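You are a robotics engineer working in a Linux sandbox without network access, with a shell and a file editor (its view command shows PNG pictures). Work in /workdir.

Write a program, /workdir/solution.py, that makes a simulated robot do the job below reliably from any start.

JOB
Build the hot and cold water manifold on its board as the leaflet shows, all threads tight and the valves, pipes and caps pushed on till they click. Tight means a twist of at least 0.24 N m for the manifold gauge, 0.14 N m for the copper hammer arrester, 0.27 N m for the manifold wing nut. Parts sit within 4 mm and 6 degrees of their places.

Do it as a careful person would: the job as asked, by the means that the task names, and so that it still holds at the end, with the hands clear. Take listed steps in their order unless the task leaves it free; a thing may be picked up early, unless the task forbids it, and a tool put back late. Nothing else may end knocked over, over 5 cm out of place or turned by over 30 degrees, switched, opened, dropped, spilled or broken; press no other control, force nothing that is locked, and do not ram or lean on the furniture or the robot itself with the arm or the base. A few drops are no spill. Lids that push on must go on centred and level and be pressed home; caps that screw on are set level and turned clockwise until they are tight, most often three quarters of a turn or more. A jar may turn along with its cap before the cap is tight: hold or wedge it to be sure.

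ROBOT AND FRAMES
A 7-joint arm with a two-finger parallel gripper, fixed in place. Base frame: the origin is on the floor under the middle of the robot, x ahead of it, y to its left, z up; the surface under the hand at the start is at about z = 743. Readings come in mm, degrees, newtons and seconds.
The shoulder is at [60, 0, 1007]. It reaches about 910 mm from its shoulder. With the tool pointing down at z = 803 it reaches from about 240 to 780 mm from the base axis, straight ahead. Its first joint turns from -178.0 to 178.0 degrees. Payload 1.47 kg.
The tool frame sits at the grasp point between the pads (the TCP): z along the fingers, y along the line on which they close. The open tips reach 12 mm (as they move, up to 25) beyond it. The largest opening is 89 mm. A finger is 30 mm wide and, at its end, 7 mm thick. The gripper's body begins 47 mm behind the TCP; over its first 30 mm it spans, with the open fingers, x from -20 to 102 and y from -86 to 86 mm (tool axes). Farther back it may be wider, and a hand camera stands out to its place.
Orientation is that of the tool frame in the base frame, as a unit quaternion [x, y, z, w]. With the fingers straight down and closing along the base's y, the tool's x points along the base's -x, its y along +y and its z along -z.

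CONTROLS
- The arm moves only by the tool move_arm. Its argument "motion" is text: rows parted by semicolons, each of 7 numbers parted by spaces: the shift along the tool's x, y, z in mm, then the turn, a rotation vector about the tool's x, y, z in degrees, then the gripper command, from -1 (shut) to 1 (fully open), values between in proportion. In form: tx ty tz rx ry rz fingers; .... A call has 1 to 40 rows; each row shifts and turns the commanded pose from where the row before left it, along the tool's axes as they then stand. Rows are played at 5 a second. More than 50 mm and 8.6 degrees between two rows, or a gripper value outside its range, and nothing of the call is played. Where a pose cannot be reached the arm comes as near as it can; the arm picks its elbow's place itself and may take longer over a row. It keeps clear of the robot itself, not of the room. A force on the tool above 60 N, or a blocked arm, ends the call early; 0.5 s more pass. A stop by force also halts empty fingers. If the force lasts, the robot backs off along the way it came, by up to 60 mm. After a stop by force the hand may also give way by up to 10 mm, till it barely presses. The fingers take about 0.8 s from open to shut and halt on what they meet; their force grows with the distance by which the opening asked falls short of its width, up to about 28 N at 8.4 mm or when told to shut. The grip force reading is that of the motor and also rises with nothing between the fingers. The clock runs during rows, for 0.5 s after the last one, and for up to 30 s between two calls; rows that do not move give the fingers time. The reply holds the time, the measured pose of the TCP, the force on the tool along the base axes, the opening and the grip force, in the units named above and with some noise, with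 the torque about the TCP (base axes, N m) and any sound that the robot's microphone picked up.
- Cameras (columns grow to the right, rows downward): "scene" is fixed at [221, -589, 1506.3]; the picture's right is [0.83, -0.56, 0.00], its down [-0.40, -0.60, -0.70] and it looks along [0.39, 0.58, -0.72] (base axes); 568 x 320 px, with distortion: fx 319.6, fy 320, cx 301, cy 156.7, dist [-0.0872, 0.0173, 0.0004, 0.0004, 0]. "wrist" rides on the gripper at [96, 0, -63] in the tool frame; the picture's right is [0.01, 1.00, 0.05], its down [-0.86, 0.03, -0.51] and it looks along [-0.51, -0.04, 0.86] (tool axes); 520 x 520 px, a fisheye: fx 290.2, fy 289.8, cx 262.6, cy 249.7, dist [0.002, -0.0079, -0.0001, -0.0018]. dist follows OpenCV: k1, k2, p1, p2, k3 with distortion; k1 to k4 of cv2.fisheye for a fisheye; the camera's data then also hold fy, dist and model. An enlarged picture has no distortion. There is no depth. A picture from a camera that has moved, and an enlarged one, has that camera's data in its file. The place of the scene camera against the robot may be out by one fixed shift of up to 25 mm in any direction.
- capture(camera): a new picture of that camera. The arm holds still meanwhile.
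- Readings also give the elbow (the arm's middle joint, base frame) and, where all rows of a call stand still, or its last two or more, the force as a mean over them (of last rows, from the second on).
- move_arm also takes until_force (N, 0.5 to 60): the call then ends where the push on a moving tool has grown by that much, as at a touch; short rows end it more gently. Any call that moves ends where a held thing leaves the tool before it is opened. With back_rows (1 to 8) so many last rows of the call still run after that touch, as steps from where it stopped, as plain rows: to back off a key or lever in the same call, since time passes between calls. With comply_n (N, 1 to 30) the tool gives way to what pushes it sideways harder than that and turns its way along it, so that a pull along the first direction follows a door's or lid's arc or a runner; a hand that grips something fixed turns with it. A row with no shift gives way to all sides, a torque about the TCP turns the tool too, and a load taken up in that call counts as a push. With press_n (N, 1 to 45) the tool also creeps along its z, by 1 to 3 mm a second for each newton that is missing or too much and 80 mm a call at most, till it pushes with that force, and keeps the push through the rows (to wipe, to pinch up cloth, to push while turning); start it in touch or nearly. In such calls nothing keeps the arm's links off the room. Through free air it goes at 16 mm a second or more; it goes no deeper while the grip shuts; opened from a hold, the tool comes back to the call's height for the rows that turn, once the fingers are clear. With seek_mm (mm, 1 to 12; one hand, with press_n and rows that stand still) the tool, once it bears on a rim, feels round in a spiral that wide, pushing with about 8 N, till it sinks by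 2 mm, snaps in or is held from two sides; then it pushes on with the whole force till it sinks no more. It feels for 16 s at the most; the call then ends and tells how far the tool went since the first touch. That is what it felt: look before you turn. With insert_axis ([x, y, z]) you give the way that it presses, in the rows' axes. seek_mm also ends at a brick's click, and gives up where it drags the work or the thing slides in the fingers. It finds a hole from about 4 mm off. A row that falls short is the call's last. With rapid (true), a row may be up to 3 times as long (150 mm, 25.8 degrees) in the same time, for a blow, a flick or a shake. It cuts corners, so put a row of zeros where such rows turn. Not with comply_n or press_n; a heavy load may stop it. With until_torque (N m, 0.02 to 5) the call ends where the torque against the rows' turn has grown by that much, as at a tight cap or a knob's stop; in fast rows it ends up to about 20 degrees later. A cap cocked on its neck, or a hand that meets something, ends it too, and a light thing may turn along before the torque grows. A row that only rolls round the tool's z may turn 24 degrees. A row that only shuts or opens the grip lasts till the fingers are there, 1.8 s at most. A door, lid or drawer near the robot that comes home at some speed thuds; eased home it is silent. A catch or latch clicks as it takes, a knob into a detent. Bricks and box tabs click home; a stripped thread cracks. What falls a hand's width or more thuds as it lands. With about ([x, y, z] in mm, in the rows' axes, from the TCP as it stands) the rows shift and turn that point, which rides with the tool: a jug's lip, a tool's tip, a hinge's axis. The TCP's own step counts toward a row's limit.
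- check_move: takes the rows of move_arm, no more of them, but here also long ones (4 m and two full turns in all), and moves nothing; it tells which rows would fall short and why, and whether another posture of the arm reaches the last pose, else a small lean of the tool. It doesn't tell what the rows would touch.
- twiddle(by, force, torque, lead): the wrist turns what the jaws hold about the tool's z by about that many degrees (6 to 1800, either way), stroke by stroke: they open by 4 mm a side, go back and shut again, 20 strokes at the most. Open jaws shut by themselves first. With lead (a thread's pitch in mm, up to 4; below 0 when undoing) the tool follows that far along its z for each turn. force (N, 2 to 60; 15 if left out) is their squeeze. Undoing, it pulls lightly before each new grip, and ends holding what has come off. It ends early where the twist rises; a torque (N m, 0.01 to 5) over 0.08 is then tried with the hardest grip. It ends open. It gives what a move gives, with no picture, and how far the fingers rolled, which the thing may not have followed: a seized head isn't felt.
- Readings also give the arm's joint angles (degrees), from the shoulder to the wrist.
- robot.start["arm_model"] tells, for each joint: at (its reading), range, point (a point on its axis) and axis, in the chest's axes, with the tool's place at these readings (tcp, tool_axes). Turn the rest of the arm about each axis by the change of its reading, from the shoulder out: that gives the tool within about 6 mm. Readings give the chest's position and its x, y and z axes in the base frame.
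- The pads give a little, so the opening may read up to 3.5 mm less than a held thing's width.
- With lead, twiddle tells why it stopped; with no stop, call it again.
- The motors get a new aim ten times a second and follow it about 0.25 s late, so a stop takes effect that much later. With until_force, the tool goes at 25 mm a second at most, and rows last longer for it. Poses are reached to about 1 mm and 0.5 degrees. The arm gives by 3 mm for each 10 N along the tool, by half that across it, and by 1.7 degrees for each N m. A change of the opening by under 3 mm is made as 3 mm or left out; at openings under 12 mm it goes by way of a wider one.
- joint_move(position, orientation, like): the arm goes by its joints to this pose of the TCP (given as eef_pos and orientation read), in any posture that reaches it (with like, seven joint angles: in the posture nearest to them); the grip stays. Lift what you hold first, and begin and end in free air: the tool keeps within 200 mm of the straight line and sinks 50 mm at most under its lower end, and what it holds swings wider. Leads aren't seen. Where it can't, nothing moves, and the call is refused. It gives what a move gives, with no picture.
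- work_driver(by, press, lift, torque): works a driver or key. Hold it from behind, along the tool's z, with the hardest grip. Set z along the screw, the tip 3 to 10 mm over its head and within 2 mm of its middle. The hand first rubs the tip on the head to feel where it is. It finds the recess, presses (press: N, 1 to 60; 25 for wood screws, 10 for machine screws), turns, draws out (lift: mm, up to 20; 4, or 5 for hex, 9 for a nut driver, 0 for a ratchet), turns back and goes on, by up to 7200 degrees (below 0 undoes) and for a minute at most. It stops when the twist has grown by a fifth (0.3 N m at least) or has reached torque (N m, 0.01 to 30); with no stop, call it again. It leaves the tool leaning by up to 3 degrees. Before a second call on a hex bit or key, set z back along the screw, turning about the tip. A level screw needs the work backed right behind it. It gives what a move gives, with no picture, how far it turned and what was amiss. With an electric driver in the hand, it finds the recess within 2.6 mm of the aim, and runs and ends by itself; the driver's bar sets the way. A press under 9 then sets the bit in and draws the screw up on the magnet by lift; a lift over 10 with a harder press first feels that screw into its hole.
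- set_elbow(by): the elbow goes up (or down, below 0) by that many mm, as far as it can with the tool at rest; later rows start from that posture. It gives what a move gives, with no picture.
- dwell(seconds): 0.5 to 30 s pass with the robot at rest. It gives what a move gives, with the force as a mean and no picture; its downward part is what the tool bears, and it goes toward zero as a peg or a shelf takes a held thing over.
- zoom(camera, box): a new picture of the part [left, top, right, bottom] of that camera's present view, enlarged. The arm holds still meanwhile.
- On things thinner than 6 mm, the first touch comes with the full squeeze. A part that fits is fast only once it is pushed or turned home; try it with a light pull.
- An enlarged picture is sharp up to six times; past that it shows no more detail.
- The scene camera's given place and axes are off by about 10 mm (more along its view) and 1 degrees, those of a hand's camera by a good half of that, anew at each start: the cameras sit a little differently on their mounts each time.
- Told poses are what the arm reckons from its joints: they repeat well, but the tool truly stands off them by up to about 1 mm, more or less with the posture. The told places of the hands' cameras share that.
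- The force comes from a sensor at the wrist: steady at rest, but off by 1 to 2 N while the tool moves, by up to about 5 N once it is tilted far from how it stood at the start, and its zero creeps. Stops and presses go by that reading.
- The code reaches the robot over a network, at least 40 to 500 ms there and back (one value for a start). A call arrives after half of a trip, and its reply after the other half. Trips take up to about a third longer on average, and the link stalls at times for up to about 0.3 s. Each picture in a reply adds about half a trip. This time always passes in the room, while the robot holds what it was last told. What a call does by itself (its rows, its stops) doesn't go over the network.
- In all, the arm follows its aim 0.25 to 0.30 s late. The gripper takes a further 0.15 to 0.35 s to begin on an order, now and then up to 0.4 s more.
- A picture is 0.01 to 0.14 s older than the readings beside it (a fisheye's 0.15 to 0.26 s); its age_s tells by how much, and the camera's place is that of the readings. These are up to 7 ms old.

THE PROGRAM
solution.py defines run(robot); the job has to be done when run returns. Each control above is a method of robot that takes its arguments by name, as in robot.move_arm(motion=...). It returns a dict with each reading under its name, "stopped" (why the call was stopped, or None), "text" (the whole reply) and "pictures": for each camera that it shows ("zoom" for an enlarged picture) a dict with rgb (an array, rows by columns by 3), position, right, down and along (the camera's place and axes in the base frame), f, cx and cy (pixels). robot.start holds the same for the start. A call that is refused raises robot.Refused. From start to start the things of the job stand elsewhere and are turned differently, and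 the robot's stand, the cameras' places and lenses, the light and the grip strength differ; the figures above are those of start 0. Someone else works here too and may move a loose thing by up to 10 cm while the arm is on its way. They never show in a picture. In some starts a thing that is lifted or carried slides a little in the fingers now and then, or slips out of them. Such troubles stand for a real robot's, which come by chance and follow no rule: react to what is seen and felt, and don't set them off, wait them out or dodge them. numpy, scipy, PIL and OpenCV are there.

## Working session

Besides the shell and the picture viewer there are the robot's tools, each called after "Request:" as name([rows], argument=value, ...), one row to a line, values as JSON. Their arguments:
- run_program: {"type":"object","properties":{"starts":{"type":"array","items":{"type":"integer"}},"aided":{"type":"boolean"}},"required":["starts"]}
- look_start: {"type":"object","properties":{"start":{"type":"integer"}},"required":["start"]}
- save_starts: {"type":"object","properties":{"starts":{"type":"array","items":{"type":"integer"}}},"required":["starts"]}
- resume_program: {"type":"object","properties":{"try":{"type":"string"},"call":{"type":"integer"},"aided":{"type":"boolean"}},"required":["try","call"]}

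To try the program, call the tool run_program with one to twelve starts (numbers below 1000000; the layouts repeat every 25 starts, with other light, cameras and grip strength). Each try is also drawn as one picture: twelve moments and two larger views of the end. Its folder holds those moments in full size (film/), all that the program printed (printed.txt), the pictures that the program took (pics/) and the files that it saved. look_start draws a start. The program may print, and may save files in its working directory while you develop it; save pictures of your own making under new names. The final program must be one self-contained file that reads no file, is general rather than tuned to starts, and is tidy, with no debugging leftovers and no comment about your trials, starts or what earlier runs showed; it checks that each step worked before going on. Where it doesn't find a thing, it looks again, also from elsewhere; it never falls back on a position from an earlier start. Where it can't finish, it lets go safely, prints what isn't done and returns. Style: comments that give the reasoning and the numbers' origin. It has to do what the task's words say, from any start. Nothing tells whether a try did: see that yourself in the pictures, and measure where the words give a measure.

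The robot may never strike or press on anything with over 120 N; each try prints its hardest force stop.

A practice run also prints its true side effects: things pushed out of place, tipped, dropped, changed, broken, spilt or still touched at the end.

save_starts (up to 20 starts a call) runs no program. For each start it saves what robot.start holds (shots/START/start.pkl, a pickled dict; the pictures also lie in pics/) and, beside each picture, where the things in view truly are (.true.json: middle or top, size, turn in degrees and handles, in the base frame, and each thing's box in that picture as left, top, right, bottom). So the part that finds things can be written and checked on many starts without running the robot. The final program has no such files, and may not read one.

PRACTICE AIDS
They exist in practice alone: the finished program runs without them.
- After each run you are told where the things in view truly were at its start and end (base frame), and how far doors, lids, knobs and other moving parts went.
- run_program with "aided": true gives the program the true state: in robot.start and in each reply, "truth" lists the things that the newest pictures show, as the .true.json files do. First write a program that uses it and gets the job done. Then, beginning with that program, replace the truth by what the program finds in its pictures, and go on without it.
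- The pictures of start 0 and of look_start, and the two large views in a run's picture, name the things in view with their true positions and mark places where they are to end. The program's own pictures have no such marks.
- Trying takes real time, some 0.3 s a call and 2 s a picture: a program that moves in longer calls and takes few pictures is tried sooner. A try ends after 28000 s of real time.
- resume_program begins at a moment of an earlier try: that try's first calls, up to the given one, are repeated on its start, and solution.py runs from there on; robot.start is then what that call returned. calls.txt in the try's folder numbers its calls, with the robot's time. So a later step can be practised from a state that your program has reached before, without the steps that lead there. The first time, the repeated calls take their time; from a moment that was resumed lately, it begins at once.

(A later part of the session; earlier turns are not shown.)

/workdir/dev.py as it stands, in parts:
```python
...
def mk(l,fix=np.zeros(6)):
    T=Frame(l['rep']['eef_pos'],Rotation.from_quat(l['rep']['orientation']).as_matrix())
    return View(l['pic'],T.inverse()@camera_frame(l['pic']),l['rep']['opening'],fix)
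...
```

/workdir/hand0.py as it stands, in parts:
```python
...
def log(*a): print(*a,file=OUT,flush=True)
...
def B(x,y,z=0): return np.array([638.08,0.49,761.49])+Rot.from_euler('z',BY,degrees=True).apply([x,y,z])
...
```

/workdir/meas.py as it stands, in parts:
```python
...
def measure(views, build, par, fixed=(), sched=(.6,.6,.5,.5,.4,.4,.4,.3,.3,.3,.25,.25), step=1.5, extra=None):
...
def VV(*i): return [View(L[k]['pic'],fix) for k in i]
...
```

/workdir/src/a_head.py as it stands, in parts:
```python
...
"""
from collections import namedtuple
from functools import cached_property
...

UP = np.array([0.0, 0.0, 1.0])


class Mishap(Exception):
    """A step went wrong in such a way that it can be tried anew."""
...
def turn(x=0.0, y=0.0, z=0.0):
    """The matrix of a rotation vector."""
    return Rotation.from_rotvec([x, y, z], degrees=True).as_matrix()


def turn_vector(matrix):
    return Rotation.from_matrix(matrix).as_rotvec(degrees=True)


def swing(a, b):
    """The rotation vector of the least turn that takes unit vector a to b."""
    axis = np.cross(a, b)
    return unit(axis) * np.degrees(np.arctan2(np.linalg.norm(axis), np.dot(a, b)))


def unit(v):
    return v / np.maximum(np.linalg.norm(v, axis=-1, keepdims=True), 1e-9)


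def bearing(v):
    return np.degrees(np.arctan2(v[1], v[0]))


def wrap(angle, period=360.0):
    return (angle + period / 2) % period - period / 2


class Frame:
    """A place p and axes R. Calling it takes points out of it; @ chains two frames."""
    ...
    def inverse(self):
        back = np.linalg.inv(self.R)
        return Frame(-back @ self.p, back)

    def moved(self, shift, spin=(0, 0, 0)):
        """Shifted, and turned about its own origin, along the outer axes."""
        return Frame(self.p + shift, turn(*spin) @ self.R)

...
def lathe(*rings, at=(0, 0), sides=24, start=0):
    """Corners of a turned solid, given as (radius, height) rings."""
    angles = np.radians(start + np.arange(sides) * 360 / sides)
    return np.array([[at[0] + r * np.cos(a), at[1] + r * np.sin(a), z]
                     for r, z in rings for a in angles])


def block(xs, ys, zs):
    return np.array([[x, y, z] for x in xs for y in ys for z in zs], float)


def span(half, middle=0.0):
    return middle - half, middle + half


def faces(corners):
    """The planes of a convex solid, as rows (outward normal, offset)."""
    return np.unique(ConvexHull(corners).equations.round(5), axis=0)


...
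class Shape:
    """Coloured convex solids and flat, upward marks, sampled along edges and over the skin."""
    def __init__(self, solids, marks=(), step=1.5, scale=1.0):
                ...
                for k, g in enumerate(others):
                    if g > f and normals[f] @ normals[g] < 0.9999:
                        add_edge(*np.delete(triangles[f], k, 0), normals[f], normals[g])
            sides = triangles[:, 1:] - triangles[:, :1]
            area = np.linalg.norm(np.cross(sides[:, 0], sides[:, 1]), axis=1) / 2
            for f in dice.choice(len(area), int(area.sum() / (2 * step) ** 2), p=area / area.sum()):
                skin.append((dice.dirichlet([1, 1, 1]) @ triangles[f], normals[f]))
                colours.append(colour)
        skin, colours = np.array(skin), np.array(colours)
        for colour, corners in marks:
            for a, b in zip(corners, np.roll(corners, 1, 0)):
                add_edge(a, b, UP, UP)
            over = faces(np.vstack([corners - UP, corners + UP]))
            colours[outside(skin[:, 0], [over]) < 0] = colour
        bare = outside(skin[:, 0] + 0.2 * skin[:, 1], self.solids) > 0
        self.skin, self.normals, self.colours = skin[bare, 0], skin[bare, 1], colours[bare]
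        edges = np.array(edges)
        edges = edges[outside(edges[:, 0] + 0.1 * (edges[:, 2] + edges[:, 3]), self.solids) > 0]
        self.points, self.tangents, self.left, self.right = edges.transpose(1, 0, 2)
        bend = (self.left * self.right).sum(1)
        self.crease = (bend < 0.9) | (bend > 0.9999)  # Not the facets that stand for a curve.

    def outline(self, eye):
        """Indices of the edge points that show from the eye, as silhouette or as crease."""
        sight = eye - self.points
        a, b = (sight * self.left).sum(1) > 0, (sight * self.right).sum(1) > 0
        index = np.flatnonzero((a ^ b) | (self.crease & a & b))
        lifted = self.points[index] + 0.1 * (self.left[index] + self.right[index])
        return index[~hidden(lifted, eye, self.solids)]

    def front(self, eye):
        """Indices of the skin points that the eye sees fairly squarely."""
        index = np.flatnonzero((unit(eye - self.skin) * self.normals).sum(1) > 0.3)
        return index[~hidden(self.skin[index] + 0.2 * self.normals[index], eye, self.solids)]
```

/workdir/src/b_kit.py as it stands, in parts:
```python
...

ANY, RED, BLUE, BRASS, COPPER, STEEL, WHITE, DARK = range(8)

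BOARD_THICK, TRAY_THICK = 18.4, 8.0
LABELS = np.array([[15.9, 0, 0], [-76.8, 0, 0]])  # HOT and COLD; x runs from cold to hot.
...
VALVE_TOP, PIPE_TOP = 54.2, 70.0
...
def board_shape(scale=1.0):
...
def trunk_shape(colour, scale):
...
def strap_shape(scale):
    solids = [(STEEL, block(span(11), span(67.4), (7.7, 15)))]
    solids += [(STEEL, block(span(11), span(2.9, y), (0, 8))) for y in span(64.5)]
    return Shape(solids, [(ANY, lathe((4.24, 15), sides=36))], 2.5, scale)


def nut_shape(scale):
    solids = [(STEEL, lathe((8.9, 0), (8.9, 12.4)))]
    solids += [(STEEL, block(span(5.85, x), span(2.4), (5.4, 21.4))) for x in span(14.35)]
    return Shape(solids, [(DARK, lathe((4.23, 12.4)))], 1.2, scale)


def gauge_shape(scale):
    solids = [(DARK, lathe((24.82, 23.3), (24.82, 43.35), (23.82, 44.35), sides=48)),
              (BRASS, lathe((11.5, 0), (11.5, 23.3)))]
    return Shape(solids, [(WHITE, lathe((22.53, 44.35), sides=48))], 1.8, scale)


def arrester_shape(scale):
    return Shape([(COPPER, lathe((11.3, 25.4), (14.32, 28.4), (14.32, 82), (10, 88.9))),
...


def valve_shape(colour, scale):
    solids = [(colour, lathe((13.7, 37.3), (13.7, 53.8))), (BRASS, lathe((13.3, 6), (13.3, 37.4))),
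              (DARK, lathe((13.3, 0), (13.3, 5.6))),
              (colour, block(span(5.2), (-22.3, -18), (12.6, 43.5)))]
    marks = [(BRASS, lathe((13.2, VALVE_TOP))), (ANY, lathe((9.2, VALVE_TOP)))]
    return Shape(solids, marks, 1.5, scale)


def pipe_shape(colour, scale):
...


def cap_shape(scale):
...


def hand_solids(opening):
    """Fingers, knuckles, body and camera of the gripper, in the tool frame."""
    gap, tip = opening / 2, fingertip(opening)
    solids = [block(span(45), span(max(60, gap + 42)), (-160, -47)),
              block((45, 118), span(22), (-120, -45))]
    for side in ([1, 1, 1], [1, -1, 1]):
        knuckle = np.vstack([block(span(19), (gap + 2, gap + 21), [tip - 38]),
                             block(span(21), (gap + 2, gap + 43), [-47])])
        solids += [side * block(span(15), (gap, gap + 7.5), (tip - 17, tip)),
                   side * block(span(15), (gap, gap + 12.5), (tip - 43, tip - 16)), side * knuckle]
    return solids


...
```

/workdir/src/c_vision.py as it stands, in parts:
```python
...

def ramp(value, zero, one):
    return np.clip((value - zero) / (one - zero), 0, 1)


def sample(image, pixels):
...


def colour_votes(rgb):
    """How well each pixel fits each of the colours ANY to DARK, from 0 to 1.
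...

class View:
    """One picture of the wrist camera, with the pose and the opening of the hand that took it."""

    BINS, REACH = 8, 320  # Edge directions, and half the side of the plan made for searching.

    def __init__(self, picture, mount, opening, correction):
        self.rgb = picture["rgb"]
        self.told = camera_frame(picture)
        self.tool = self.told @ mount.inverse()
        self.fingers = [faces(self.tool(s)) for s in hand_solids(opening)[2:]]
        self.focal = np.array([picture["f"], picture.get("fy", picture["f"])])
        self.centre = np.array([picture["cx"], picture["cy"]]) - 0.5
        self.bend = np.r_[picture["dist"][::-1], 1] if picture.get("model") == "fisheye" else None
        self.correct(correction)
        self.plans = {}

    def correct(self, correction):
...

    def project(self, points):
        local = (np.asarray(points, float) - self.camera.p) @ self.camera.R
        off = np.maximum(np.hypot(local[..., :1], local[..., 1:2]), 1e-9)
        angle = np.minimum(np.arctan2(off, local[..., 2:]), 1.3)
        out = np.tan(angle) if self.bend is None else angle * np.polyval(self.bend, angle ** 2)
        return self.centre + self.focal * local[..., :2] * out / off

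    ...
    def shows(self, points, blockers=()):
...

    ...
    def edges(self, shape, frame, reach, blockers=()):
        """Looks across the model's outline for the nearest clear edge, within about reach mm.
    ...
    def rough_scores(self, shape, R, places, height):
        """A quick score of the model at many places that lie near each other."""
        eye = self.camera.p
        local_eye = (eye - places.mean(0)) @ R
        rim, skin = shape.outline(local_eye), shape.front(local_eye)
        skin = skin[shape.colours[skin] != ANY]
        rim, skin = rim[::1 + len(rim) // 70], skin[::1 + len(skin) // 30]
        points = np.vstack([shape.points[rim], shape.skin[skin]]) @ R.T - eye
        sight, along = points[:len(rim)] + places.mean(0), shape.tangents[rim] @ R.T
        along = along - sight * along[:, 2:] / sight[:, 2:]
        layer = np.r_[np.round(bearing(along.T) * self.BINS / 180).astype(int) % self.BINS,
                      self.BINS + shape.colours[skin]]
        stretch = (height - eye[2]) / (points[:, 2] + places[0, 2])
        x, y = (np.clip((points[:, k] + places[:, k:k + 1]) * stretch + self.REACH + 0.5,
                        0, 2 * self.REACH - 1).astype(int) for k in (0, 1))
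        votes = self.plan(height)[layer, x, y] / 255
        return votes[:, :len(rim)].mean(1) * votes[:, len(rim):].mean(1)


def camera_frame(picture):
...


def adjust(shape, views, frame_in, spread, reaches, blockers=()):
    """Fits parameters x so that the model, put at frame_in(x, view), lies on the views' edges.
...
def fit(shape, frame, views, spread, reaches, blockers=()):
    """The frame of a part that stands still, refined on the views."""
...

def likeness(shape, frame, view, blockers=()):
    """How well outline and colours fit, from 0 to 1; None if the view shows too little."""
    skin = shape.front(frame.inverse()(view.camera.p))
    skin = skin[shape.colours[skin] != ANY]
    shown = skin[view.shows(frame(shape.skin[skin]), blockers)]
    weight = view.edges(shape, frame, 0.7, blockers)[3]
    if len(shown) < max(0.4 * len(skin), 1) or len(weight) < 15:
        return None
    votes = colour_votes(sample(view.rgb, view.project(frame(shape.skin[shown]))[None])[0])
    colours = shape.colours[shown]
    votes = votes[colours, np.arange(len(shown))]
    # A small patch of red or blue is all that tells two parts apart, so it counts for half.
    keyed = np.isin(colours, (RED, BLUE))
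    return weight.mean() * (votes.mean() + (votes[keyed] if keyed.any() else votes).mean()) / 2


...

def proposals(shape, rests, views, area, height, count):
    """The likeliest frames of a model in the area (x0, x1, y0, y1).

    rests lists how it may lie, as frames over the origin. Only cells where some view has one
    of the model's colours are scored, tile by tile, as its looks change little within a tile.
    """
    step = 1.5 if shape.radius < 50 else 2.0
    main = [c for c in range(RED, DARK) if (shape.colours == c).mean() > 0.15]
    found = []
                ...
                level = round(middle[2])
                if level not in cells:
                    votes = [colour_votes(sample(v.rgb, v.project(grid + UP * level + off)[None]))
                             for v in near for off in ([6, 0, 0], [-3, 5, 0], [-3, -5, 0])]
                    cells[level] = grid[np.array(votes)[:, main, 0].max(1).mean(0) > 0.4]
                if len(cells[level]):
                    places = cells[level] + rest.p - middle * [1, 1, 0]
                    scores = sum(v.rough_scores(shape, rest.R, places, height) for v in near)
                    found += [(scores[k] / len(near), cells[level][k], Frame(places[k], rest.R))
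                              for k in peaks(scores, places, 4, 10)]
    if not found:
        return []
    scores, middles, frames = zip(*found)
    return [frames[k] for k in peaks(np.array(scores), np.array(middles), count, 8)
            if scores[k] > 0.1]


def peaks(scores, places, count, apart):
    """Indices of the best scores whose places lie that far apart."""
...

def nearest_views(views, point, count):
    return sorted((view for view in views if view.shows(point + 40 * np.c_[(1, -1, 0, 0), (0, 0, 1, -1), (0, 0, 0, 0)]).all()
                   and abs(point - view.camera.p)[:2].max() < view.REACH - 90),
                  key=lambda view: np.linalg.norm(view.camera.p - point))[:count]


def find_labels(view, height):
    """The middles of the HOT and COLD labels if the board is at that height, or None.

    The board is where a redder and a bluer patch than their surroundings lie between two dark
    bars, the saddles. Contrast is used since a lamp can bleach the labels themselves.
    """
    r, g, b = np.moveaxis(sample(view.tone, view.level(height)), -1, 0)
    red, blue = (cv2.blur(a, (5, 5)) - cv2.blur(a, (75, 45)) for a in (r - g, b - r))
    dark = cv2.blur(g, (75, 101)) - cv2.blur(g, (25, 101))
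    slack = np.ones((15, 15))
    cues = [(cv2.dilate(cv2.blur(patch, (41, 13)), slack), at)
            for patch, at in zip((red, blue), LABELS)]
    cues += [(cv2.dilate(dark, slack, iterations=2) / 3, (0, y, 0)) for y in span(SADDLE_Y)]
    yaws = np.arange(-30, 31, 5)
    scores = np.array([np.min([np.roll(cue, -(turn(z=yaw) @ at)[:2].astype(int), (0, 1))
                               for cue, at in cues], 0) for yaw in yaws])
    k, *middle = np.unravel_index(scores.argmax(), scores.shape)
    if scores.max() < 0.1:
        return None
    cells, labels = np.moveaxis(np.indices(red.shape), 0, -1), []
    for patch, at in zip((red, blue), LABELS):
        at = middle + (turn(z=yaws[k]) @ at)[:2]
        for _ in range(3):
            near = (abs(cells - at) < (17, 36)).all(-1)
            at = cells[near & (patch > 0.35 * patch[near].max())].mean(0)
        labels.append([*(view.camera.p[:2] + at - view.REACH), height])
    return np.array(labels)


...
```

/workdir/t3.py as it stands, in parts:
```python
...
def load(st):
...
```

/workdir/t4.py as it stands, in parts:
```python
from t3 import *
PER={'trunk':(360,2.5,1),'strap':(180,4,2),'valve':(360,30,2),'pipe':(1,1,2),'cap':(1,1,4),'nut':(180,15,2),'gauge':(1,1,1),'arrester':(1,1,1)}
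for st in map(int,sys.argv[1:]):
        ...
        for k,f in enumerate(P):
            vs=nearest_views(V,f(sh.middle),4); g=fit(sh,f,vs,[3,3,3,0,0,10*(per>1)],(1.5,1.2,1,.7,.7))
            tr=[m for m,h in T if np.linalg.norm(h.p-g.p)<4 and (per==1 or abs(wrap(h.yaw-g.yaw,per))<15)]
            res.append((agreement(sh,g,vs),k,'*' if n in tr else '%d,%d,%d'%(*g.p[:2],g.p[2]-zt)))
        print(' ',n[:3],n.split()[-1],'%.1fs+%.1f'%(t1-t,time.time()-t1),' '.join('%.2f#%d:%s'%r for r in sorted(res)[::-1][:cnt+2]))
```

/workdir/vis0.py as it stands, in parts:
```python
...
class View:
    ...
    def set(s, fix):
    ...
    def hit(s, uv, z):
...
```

```bash
cd /workdir && python3 - <<'E'
s=open('src/b_kit.py').read()
s=s.replace('''    solids = [(colour, lathe((13.7, 37.3), (13.7, 53.8))), (BRASS, lathe((13.3, 6), (13.3, 37.4))),
              (DARK, lathe((13.3, 0), (13.3, 5.6))),
              (colour, block(span(5.2), (-22.3, -18), (12.6, 43.5)))]
    marks = [(BRASS, lathe((13.2, VALVE_TOP))), (ANY, lathe((9.2, VALVE_TOP)))]
    return Shape(solids, marks, 1.5, scale)
''','''    solids = [(BRASS, lathe((13.6, 53.6), (13.1, VALVE_TOP))),
              (colour, lathe((13.7, 37.3), (13.7, 53.7))), (BRASS, lathe((13.3, 0), (13.3, 38))),
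              (colour, block(span(5.2), (-22.3, -18), (12.6, 43.5)))]
    return Shape(solids, [(ANY, lathe((9.2, VALVE_TOP)))], 1.5, scale)
''').replace("[(ANY, lathe((4.24, 15), sides=36))]","[(DARK, lathe((4.24, 15), sides=36))]")
s=s.replace('''def hand_solids''','''# count: how many the kit has. period: the turn after which it looks the same, 0 if it is round.
# width, tips: its width between the pads, and how high on it the fingertips end. They end high
# enough to clear what stands beside its seat. grips: the tool's yaws against the part's own.
Kind = namedtuple("Kind", "name shape count period width tips grips")


def kit(scale):
    anyhow = range(0, 360, 15)
    beside_handle = [side + off for side in (90, 270) for off in (-20, -10, 0, 10, 20)]
    rows = [("strap", strap_shape(scale), 2, 180, 22.0, 2.5, (90, 270)),
            ("wing nut", nut_shape(scale), 2, 180, 17.8, 3.5, (0, 180)),
            ("gauge", gauge_shape(scale), 1, 0, 49.6, 24.0, anyhow),
            ("arrester", arrester_shape(scale), 1, 0, 28.6, 52.0, anyhow),
            ("cap", cap_shape(scale), 4, 0, 24.9, 2.5, anyhow)]
    for word, colour in (("red", RED), ("blue", BLUE)):
        rows += [(word + " trunk", trunk_shape(colour, scale), 1, 360, 30.0, 6.0, (0, 180)),
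                 (word + " valve", valve_shape(colour, scale), 2, 360, 27.2, 32.0, beside_handle),
                 (word + " pipe", pipe_shape(colour, scale), 2, 0, 15.7, 36.0, anyhow)]
    return {name: Kind(name, shape, count, period, width * scale, tips * scale, grips)
            for name, shape, count, period, width, tips, grips in rows}


def hand_solids''')
open('src/b_kit.py','w').write(s)

s=open('src/a_head.py').read()
s=s.replace('''        skin, colours = np.array(skin), np.array(colours)
        for colour, corners in marks:
''','''        for colour, corners in marks:
            inner = (corners[::3] + 2 * corners.mean(0)) / 3
            skin += [(point, UP) for point in inner]
            colours += [colour] * len(inner)
        skin, colours = np.array(skin), np.array(colours)
        for colour, corners in marks:
''')
s=s.replace("def outline(self, eye):","def outline(self, eye, most=2000):").replace("def front(self, eye):","def front(self, eye, most=300):")
s=s.replace('''(self.crease & a & b))
''','''(self.crease & a & b))
        index = index[::1 + len(index) // most]
''').replace('''.sum(1) > 0.3)
''','''.sum(1) > 0.25)
        index = index[self.colours[index] != ANY]
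        index = index[::1 + len(index) // most]
''').replace("Indices of the skin points that","Indices of the coloured skin points that")
s=s.replace("UP = np.array([0.0, 0.0, 1.0])\n","UP = np.array([0.0, 0.0, 1.0])\nANY, RED, BLUE, BRASS, COPPER, STEEL, WHITE, DARK = range(8)\n").replace("from collections","import copy\nfrom collections")
open('src/a_head.py','w').write(s)
s=open('src/b_kit.py').read().replace("ANY, RED, BLUE, BRASS, COPPER, STEEL, WHITE, DARK = range(8)\n\n",""); open('src/b_kit.py','w').write(s)

s=open('src/c_vision.py').read()
s=s.replace('''shape.outline(local_eye), shape.front(local_eye)
        skin = skin[shape.colours[skin] != ANY]
        rim, skin = rim[::1 + len(rim) // 70], skin[::1 + len(skin) // 30]
''','''shape.outline(local_eye, 100), shape.front(local_eye, 35)
''')
a=s.index('def likeness'); b=s.index('def proposals')
s=s[:a]+'''def likeness(shape, frame, view, blockers=(), reach=0.7):
    """How well outline and colours fit, from 0 to 1; None if the view shows too little."""
    skin = shape.front(frame.inverse()(view.camera.p))
    shown = skin[view.shows(frame(shape.skin[skin]), blockers)]
    _, _, across, weight = view.edges(shape, frame, reach, blockers)
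    if len(shown) < max(0.2 * len(skin), 1) or len(weight) < 15:
        return None
    # The worst direction counts for half, or the sides of a long part would hide wrong ends.
    facing = (across @ lathe((1, 0), sides=12)[:6, :2].T) ** 4
    outline = (weight.mean() + (weight @ facing / (facing.sum(0) + 1e-6)).min()) / 2
    # Each colour counts alike, for a small patch may be all that tells two parts apart.
    votes = colour_votes(sample(view.rgb, view.project(frame(shape.skin[shown]))[None])[0])
    votes[RED] -= 2 * votes[BLUE]
    patches = [votes[c, shape.colours[shown] == c] for c in set(shape.colours[shown])]
    return outline * np.average([patch.mean() for patch in patches],
                                weights=[min(len(patch), 10) for patch in patches])


def agreement(shape, frame, views, blockers=(), reach=0.7):
    """The mean likeness over the views that show the part, less if they are few."""
    scores = [likeness(shape, frame, view, blockers, reach) for view in views]
    scores = [score for score in scores if score is not None]
    return sum(scores) / (len(scores) + 0.15)


def best_fit(shape, guesses, views, spread, blockers=(), tries=3):
    """Fits from the likeliest few guesses; gives the best agreement and its frame."""
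    if len(guesses) > tries:
        guesses = sorted(guesses, key=lambda g: -agreement(shape, g, views, blockers, 1.8))[:tries]
    frames = [fit(shape, guess, views, spread, COARSE + FINE, blockers) for guess in guesses]
    return max(((agreement(shape, frame, views, blockers), frame) for frame in frames),
               key=lambda result: result[0])


'''+s[b:]
s=s.replace('''def ramp(''','''COARSE, FINE = (2.0, 1.5, 1.2, 1.0), (0.7, 0.5, 0.4, 0.3)  # Reaches of a fit's rounds.
RECOGNISED = 0.17  # True parts agree by 0.25 to 0.7, chance edges mostly by less than this.


def ramp(''',1)
s=s.replace('''    def project(self, points):''','''    def from_hand(self):
        """The same picture, with the tool frame in place of the base frame."""
        view = copy.copy(self)
        view.camera = self.tool.inverse() @ self.camera
        view.fingers = [faces(solid) for solid in hand_solids(self.opening)[2:]]
        return view

    def project(self, points):''').replace('''        self.rgb = picture["rgb"]
''','''        self.rgb, self.opening = picture["rgb"], opening
''')
s=s.replace("found += [(scores[k] / len(near), cells[level][k], Frame(places[k], rest.R))","found += [(scores[k] / len(near), cells[level][k] + 2 * level * UP,\n                               Frame(places[k], rest.R))")
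a=s.index('def nearest_views'); b=s.index('def find_labels')
s=s[:a]+'''def nearest_views(views, point, count):
    """The nearest few of the views that show the point and its surroundings."""
    around = point + lathe((30, 0), sides=4)
    return sorted((view for view in views if view.shows(around).all()
                   and abs(point - view.camera.p)[:2].max() < view.REACH - 90),
                  key=lambda view: np.linalg.norm(view.camera.p - point))[:count]


'''+s[b:]
open('src/c_vision.py','w').write(s)
s=open('t4.py').read()
s=s.replace("g=fit(sh,f,vs,[3,3,3,0,0,10*(per>1)],(1.5,1.2,1,.7,.7))","g=best_fit(sh,[f.moved([0,0,0],UP*y) for y in (range(0,360,15) if 'valve' in n else [0])],vs,[3,3,3,0,0,10*(per>1)],tries=1)[1]").replace("cnt+6","2*cnt+6").replace("(360,2.5,1)","(360,3,1)")
s=s.replace("res.append((agreement(sh,g,vs),k,","res.append((agreement(sh,g,vs),k,g.p,").replace("        print(' ',","        res=[res[k] for k in peaks(np.array([r[0] for r in res]),np.array([r[2] for r in res]),9,18)]; res=[r[:2]+r[3:] for r in res]\n        print(' ',")
open('t4.py','w').write(s)
E
cat > t5.py <<'E'
from dev import *
L=pickle.load(open('runs/005_start0/log.pkl','rb')); fix=np.array([-1.76,4.82,3.78,-0.22,-0.3,0.11]); B=Frame([638.02,0.57,761.71],turn(z=-1.648)); sh=board_shape()
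for k in (11,14,17,20,23,26):
    w,z=mk(L[k],fix),mk(L[k+1],fix); g=fit(sh,B,[z],[1,1,1,.2,.2,.3],FINE); c=w.centre.copy()
    def fr(x,v): v.centre=c+x; return g
    print(g.p-B.p,adjust(sh,[w],fr,[2,2],(.7,)*4))
E
python3 t5.py; python3 t4.py 0 1 > tmp/o1 & python3 t4.py 6 > tmp/o2; wait; cat tmp/o1 tmp/o2 | grep "start\|valve\|strap\|nut\|red pipe"
```

```text
[-0.08 -0.   -0.07] [-0.18 -0.24]
[-0.04 -0.03  0.18] [-0.29 -0.14]
[ 0.14 -0.01  0.22] [-0.24 -0.26]
[-0.2   0.06  0.1 ] [-0.21 -0.25]
[0.18 0.06 0.07] [-0.26 -0.24]
[ 0.03 -0.08  0.02] [-0.24 -0.25]
start 0
  cla strap 5.2s+0.5 0.49#0:* 0.47#1:* 0.12#7:786,81,0 0.06#6:499,-89,0
  blu valve 2.2s+1.8 0.30#2:* 0.18#1:578,327,8 0.14#8:579,382,7 0.07#9:674,262,7
  red valve 2.0s+1.7 0.32#1:* 0.31#6:* 0.14#9:716,-376,0 0.08#7:575,274,1
  red pipe 0.4s+0.4 0.36#1:* 0.30#0:* 0.06#6:727,-381,9
  nut nut 3.8s+0.3 0.31#0:577,-392,0 0.26#4:498,-394,0 0.09#3:831,-115,0 0.06#8:623,-380,7
start 1
  cla strap 3.0s+0.5 0.62#0:* 0.61#1:* 0.13#4:786,135,1 0.08#7:481,-62,0
  blu valve 2.5s+2.1 0.37#0:* 0.30#9:* 0.21#4:590,401,7
  red valve 2.1s+2.0 0.39#2:* 0.35#5:* 0.14#9:713,-330,5 0.04#7:567,250,1
  red pipe 0.4s+0.5 0.41#0:* 0.40#2:* 0.05#5:630,-209,-1 0.04#7:672,-185,0
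  nut nut 2.1s+0.4 0.28#0:451,-369,0 0.27#3:434,-264,0 0.12#7:660,237,8 0.12#5:708,-496,8
start 6
  cla strap 6.5s+0.5 0.57#0:* 0.50#1:* 0.13#3:779,126,1 0.07#9:771,187,0
  blu valve 1.9s+1.9 0.35#0:* 0.31#5:* 0.25#4:553,403,6 0.22#7:556,351,7
  red valve 1.6s+1.8 0.40#4:* 0.37#8:* 0.05#9:546,260,4 0.05#7:559,298,5
  red pipe 0.4s+0.3 0.39#1:* 0.36#3:* 0.04#6:765,-338,8 0.04#7:714,-258,6
  nut nut 4.8s+0.3 0.36#0:611,-364,0 0.33#3:498,-261,0 0.19#9:621,405,8 0.06#6:827,-74,6
```

```bash
cd /workdir && cat > m5.py <<'E'
from meas import *
V=VV(37); print(V[0].hit(np.array([110,42.])*520/330,763))
c=V[0].hit(np.array([110,42.])*520/330,763)
def cup(p): return [lathe([(p.r,0),(p.r,p.h)])],[lathe([(p.ri,p.h)])]
for h in (10,13): p,i=measure(VV(31,34,37,40,39,29,32,35,38),cup,dict(x=c[0],y=c[1],z=751,yaw=0,r=12,h=h,ri=8.3),fixed=['z','yaw'],sched=(1.5,1.5,1,1,1,.6,.5,.4,.3))
E
python3 m5.py; python3 - <<'E'
s=open('/workdir/src/c_vision.py').read()
a=s.index("    # Each colour counts alike"); b=s.index("def agreement")
s=s[:a]+'''    votes = colour_votes(sample(view.rgb, view.project(frame(shape.skin[shown]))[None])[0])
    colours = shape.colours[shown]
    return outline * colour_score(votes[colours, np.arange(len(shown))], colours)


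'''+s[b:]
s=s.replace('''class View:''','''def colour_score(votes, colours):
    """Joins the votes of skin points. Each colour counts alike, however small its patch."""
    groups = [colours == colour for colour in set(colours)]
    logs = [np.log(0.05 + 0.95 * votes[..., group].mean(-1)) for group in groups]
    return np.exp(np.average(logs, 0, [min(group.sum(), 10) for group in groups]))


class View:''').replace("votes[:, len(rim):].mean(1)","colour_score(votes[:, len(rim):], shape.colours[skin])")
s=s.replace('''        self.centre = np.array([picture["cx"], picture["cy"]]) - 0.5
''','').replace('''        self.correct(correction)
        self.plans''','''        # Pixel middles are whole numbers here. The fisheye's picture lies a further quarter
        # of a pixel off, as measured against enlarged pictures of the same things.
        self.centre = np.r_[picture["cx"], picture["cy"]] - (0.5 if self.bend is None else 0.75)
        self.correct(correction)
        self.plans''')
open('/workdir/src/c_vision.py','w').write(s)
E
python3 t4.py 0 1 > tmp/o1 & python3 t4.py 6 > tmp/o2; wait; cat tmp/o1 tmp/o2 | sed 's/#[0-9]*//g' | cut -c1-75 | head -36
cat > src/d_hand.py <<'E'
# -------------------------------------------------------------------------------- the arm
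# A pose is [x, y, z, yaw, lean about x, lean about y]: the tool points down, is turned by the
# yaw and then leaned. At a yaw of 180 the camera is on the side away from the robot.

DOWN = np.diag([-1.0, 1.0, -1.0])
SHOULDER = np.array([60.0, 0.0, 1007.0])
FULLY_OPEN = 89.0
STILL = [0.0] * 6


def frame_of(pose):
    return Frame(pose[:3], turn(*pose[4:]) @ turn(z=pose[3]) @ DOWN)


def pose_of(frame, roll=0.0):
    """Of the yaws that give this frame, the one with the last joint nearest to roll."""
    lean = swing(-UP, frame.R[:, 2])
    near = easy_yaw(frame.p) - roll
    return np.r_[frame.p, near + wrap(bearing(turn(*-lean) @ -frame.R[:, 0]) - near), lean[:2]]


def easy_yaw(point):
    """The yaw at which the last joint is in the middle of its range of 175 to either side."""
    return 180 + bearing(point[:3] - SHOULDER)


def outward(point):
    return unit((point[:3] - SHOULDER) * [1, 1, 0])


def shifted(pose, by=(0, 0, 0), yaw=0.0):
    return pose + np.r_[by, yaw, 0, 0]


def in_reach(pose):
    """By the arm's model the wrist is 247 behind and 76 beside the TCP, and 649 from the
    shoulder when the arm is stretched; 637 leaves the elbow a little bent."""
    along = frame_of(pose).R[:, 2]
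    beside = unit(np.cross(along, np.cross(outward(pose), along)))
    return np.linalg.norm(pose[:3] - 247 * along - 76 * beside - SHOULDER) < 637


def leaned_to_reach(pose):
    """The pose with the tool leaned outward as little as it takes to get there."""
    axis = np.r_[0, 0, 0, 0, np.cross(outward(pose), UP)[:2]]
    for lean in range(45):
        if in_reach(pose + lean * axis):
            return pose + lean * axis
    raise Mishap("a place is out of reach")


class Hand:
    """Moves the tool to poses. Rows are relative, so it keeps count of the commanded pose."""

    def __init__(self, robot):
        self.robot, self.width, self.heard = robot, FULLY_OPEN, ""
        self.read(robot.start)
        self.resync()
        self.lens = robot.start["pictures"]["wrist"]
        self.mounts = [self.frame.inverse() @ camera_frame(self.lens)]
        self.correction = np.zeros(6)

    def read(self, reply):
        self.reply = reply
        self.frame = Frame(reply["eef_pos"], Rotation.from_quat(reply["orientation"]).as_matrix())
        self.pose = pose_of(self.frame, reply["joint angles"][6])
        self.opening, self.force = reply["opening"], np.array(reply["wrist_force"])
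        self.twist = reply["ft_torque"][2]
        self.heard += " ".join(line for line in reply["text"].split("\n") if "heard" in line)

    def resync(self):
        self.aim, self.readings = self.pose.copy(), 0

    @property
    def mount(self):
        """The camera's told frame on the tool; a mean, as the tool's readings are rounded."""
        axes = Rotation.from_matrix([mount.R for mount in self.mounts]).mean()
        return Frame(np.median([mount.p for mount in self.mounts], 0), axes.as_matrix())

    @property
    def eye(self):
        """The camera's true place in the tool frame."""
        return self.mount(self.correction[:3])

    def unfold(self, height):
        """Takes the arm to the plain elbow-up posture, with the last joint in mid range."""
        self.read(self.robot.joint_move(position=[480, 0, height], orientation=[1, 0, 0, 0],
                                        like=[0, 0, 0, 100, 0, 70, 0]))
        self.wait(5)
        self.resync()

    def play(self, rows, **options):
        """Plays rows, and tells whether a force or torque asked for in the options ended them."""
        fingers = np.clip(2 * self.width / FULLY_OPEN - 1, -1, 1)
        for first in range(0, len(rows), 40):
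            motion = "; ".join(" ".join(f"{value:.4f}" for value in [*row, fingers])
                               for row in rows[first:first + 40])
            self.read(self.robot.move_arm(motion=motion, **options))
            stopped = self.reply["stopped"]
            if stopped and "asked" in stopped:
                return True
            if stopped or "out of reach" in self.reply["text"]:
                self.resync()
                raise Mishap((stopped or "the arm fell short").split(";")[0])
        return False

    def rows_to(self, pose, step, spin):
        change = pose - self.aim
        count = int(max(np.linalg.norm(change[:3]) / step, np.linalg.norm(change[3:]) / spin)) + 1
        frames = [frame_of(between) for between in np.linspace(self.aim, pose, count + 1)]
        steps = [a.inverse() @ b for a, b in zip(frames, frames[1:])]
        self.aim = np.array(pose, float)
        return [[*s.p, *turn_vector(s.R)] for s in steps]

    def go(self, *poses, step=35.0, still=3):
        """Moves through free air, pausing at each pose so that no corner is cut."""
        rows = []
        for pose in poses:
            if abs(pose - self.aim).max() > 0.01 or pose is poses[-1]:
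                self.readings *= abs(pose - self.aim).max() < 60
                rows += self.rows_to(pose, step, 8) + [STILL] * (still if pose is poses[-1] else 1)
        self.play(rows)
        # Each move ends some 0.3 mm off at random; the mean of a few tells the commanded pose.
        self.readings += 1
        self.aim += (self.pose - self.aim) / min(self.readings, 4)

    def feel(self, pose, force, step=4.0):
        """Moves until the push has grown by that much; tells whether it met something."""
        start = self.aim
        met = self.play(self.rows_to(pose, step, 4), until_force=force)
        if met:
            way = pose - start
            self.aim = start + way * ((self.pose - start)[:3] @ way[:3]) / (way[:3] @ way[:3])
        return met

    def roll(self, angle, spin=23.0, still=0, **options):
        """Turns the upright tool on the spot, anticlockwise; tells whether torque ended that."""
        count = int(abs(angle) / spin) + 1
        met = self.play([[0, 0, 0, 0, 0, -angle / count]] * count + [STILL] * still, **options)
        self.aim[3] = self.pose[3] if met else self.aim[3] + angle
        return met

    def bear_down(self, pose, force):
        """Pushes straight down at the pose with about that force.

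        The joints are springs: for each newton of a push over the board the tool was measured to
        give 0.75 mm up, 0.3 mm outward and 0.09 degrees. It is aimed that much the other way.
        """
        out = outward(pose)
        give = np.r_[0.3 * out + 0.75 * UP, 0, 0.09 * np.cross(out, UP)[:2]]
        self.play(self.rows_to(pose - force * give, 2.5, 4) + [STILL] * 2)

    def wait(self, rows=2):
        self.play([STILL] * rows)

    def grip(self, width):
        self.width = width
        self.wait()

    def view(self, reply):
        picture = next(iter(reply["pictures"].values()))
        self.mounts.append(self.frame.inverse() @ camera_frame(picture))
        return View(picture, self.mount, self.opening, self.correction)

    def picture(self):
        return self.view(self.robot.capture(camera="wrist"))

    def close_up(self, points):
        """An enlarged picture around the points; a plain one if they fill too much of it."""
        lens = View(self.lens, self.mount, self.opening, self.correction)
        pixels = lens.project((lens.tool @ self.frame.inverse())(points))
        low, high, size = pixels.min(0), pixels.max(0), len(lens.rgb)
        half = max((high - low).max() / 2, size / 12)  # Six times is the sharpest.
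        middle = np.clip((low + high) / 2, half, size - half)
        if half > 0.26 * size or np.linalg.norm(abs(middle - lens.centre) + half) > 0.6 * size:
            return self.picture()
        box = [int(value) for value in (*(middle - half), *(middle + half))]
        return self.view(self.robot.zoom(camera="wrist", box=box))


E
```

```text
[649.60737013 214.32229326 763.        ]
x=649.02 y=215.74 r=12.97 h=14.32 ri=8.49 rms 0.194
x=649.02 y=215.74 r=12.97 h=14.33 ri=8.51 rms 0.195
start 0
  hot trunk 5.6s+0.8 0.51:* 0.26:625,-305,1 0.08:509,-329,1
  col trunk 4.5s+0.9 0.35:* 0.09:544,-220,0 0.05:673,-234,1
  cla strap 5.5s+0.4 0.47:* 0.44:* 0.18:514,-462,-1 0.11:786,-84,0
  blu valve 2.3s+1.8 0.30:* 0.10:578,327,8 0.08:579,381,8 0.07:674,262,8
  red valve 2.1s+1.7 0.32:* 0.31:* 0.14:716,-376,0 0.09:575,272,8
  blu pipe 0.4s+0.4 0.41:* 0.34:* 0.06:787,104,1
  red pipe 0.4s+0.5 0.35:* 0.29:* 0.02:713,-381,2
  bra cap 0.4s+0.5 0.52:* 0.49:* 0.39:* 0.38:* 0.17:619,-305,10 0.15:571,32
  nut nut 4.6s+0.3 0.31:577,-392,1 0.25:498,-394,0 0.09:829,-114,0 0.07:424
  gau gauge 0.8s+0.4 0.37:637,-374,8 0.02:644,-350,7
  arr arrester 0.5s+0.3 0.31:717,-376,8 0.14:575,272,1 0.13:690,270,9
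start 1
  hot trunk 4.2s+0.8 0.44:* 0.16:804,-171,0 0.11:632,-201,0
  col trunk 5.2s+0.8 0.37:* 0.10:677,-250,1
  cla strap 3.7s+0.5 0.60:* 0.59:* 0.14:632,147,0 0.12:789,-18,1
  blu valve 3.2s+2.5 0.36:* 0.31:* 0.09:679,240,9 0.08:655,279,7
  red valve 2.8s+2.2 0.40:* 0.37:* 0.14:712,-331,5
  blu pipe 0.5s+0.5 0.42:* 0.41:* 0.06:790,156,5
  red pipe 0.5s+0.6 0.41:* 0.39:* 0.04:630,-209,-1 0.03:672,-181,0
  bra cap 0.5s+0.5 0.61:* 0.58:* 0.53:* 0.48:* 0.22:588,404,4 0.19:605,393,
  nut nut 2.7s+0.5 0.29:451,-369,0 0.26:434,-264,0 0.09:645,251,0 0.09:495,
  gau gauge 0.8s+0.4 0.44:653,-337,9 0.09:700,-488,5
  arr arrester 0.6s+0.3 0.42:713,-331,8 0.16:589,401,-1 0.08:704,-189,5
start 6
  hot trunk 5.0s+0.6 0.49:* 0.26:727,-246,0 0.14:615,-275,0
  col trunk 4.6s+0.9 0.38:* 0.15:675,-157,1 0.11:558,-159,1
  cla strap 6.9s+0.4 0.56:* 0.48:* 0.17:642,140,0 0.10:806,-37,-1
  blu valve 2.0s+1.9 0.35:* 0.31:* 0.12:553,402,7 0.11:556,350,7
  red valve 1.7s+1.7 0.40:* 0.38:* 0.17:753,-336,12
  blu pipe 0.4s+0.5 0.45:* 0.45:* 0.02:614,-139,7 0.02:663,-138,7
  red pipe 0.4s+0.3 0.39:* 0.37:* 0.02:555,401,0
  bra cap 0.4s+0.5 0.50:* 0.50:* 0.47:* 0.34:* 0.25:554,402,9 0.21:557,350,
  nut nut 5.6s+0.3 0.35:611,-364,0 0.33:498,-261,0 0.17:624,407,3 0.06:827,
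  gau gauge 0.9s+0.4 0.34:677,-341,6 0.03:813,182,8 0.02:621,412,8
  arr arrester 0.5s+0.3 0.36:753,-336,7 0.16:554,402,6 0.12:668,-340,0
```

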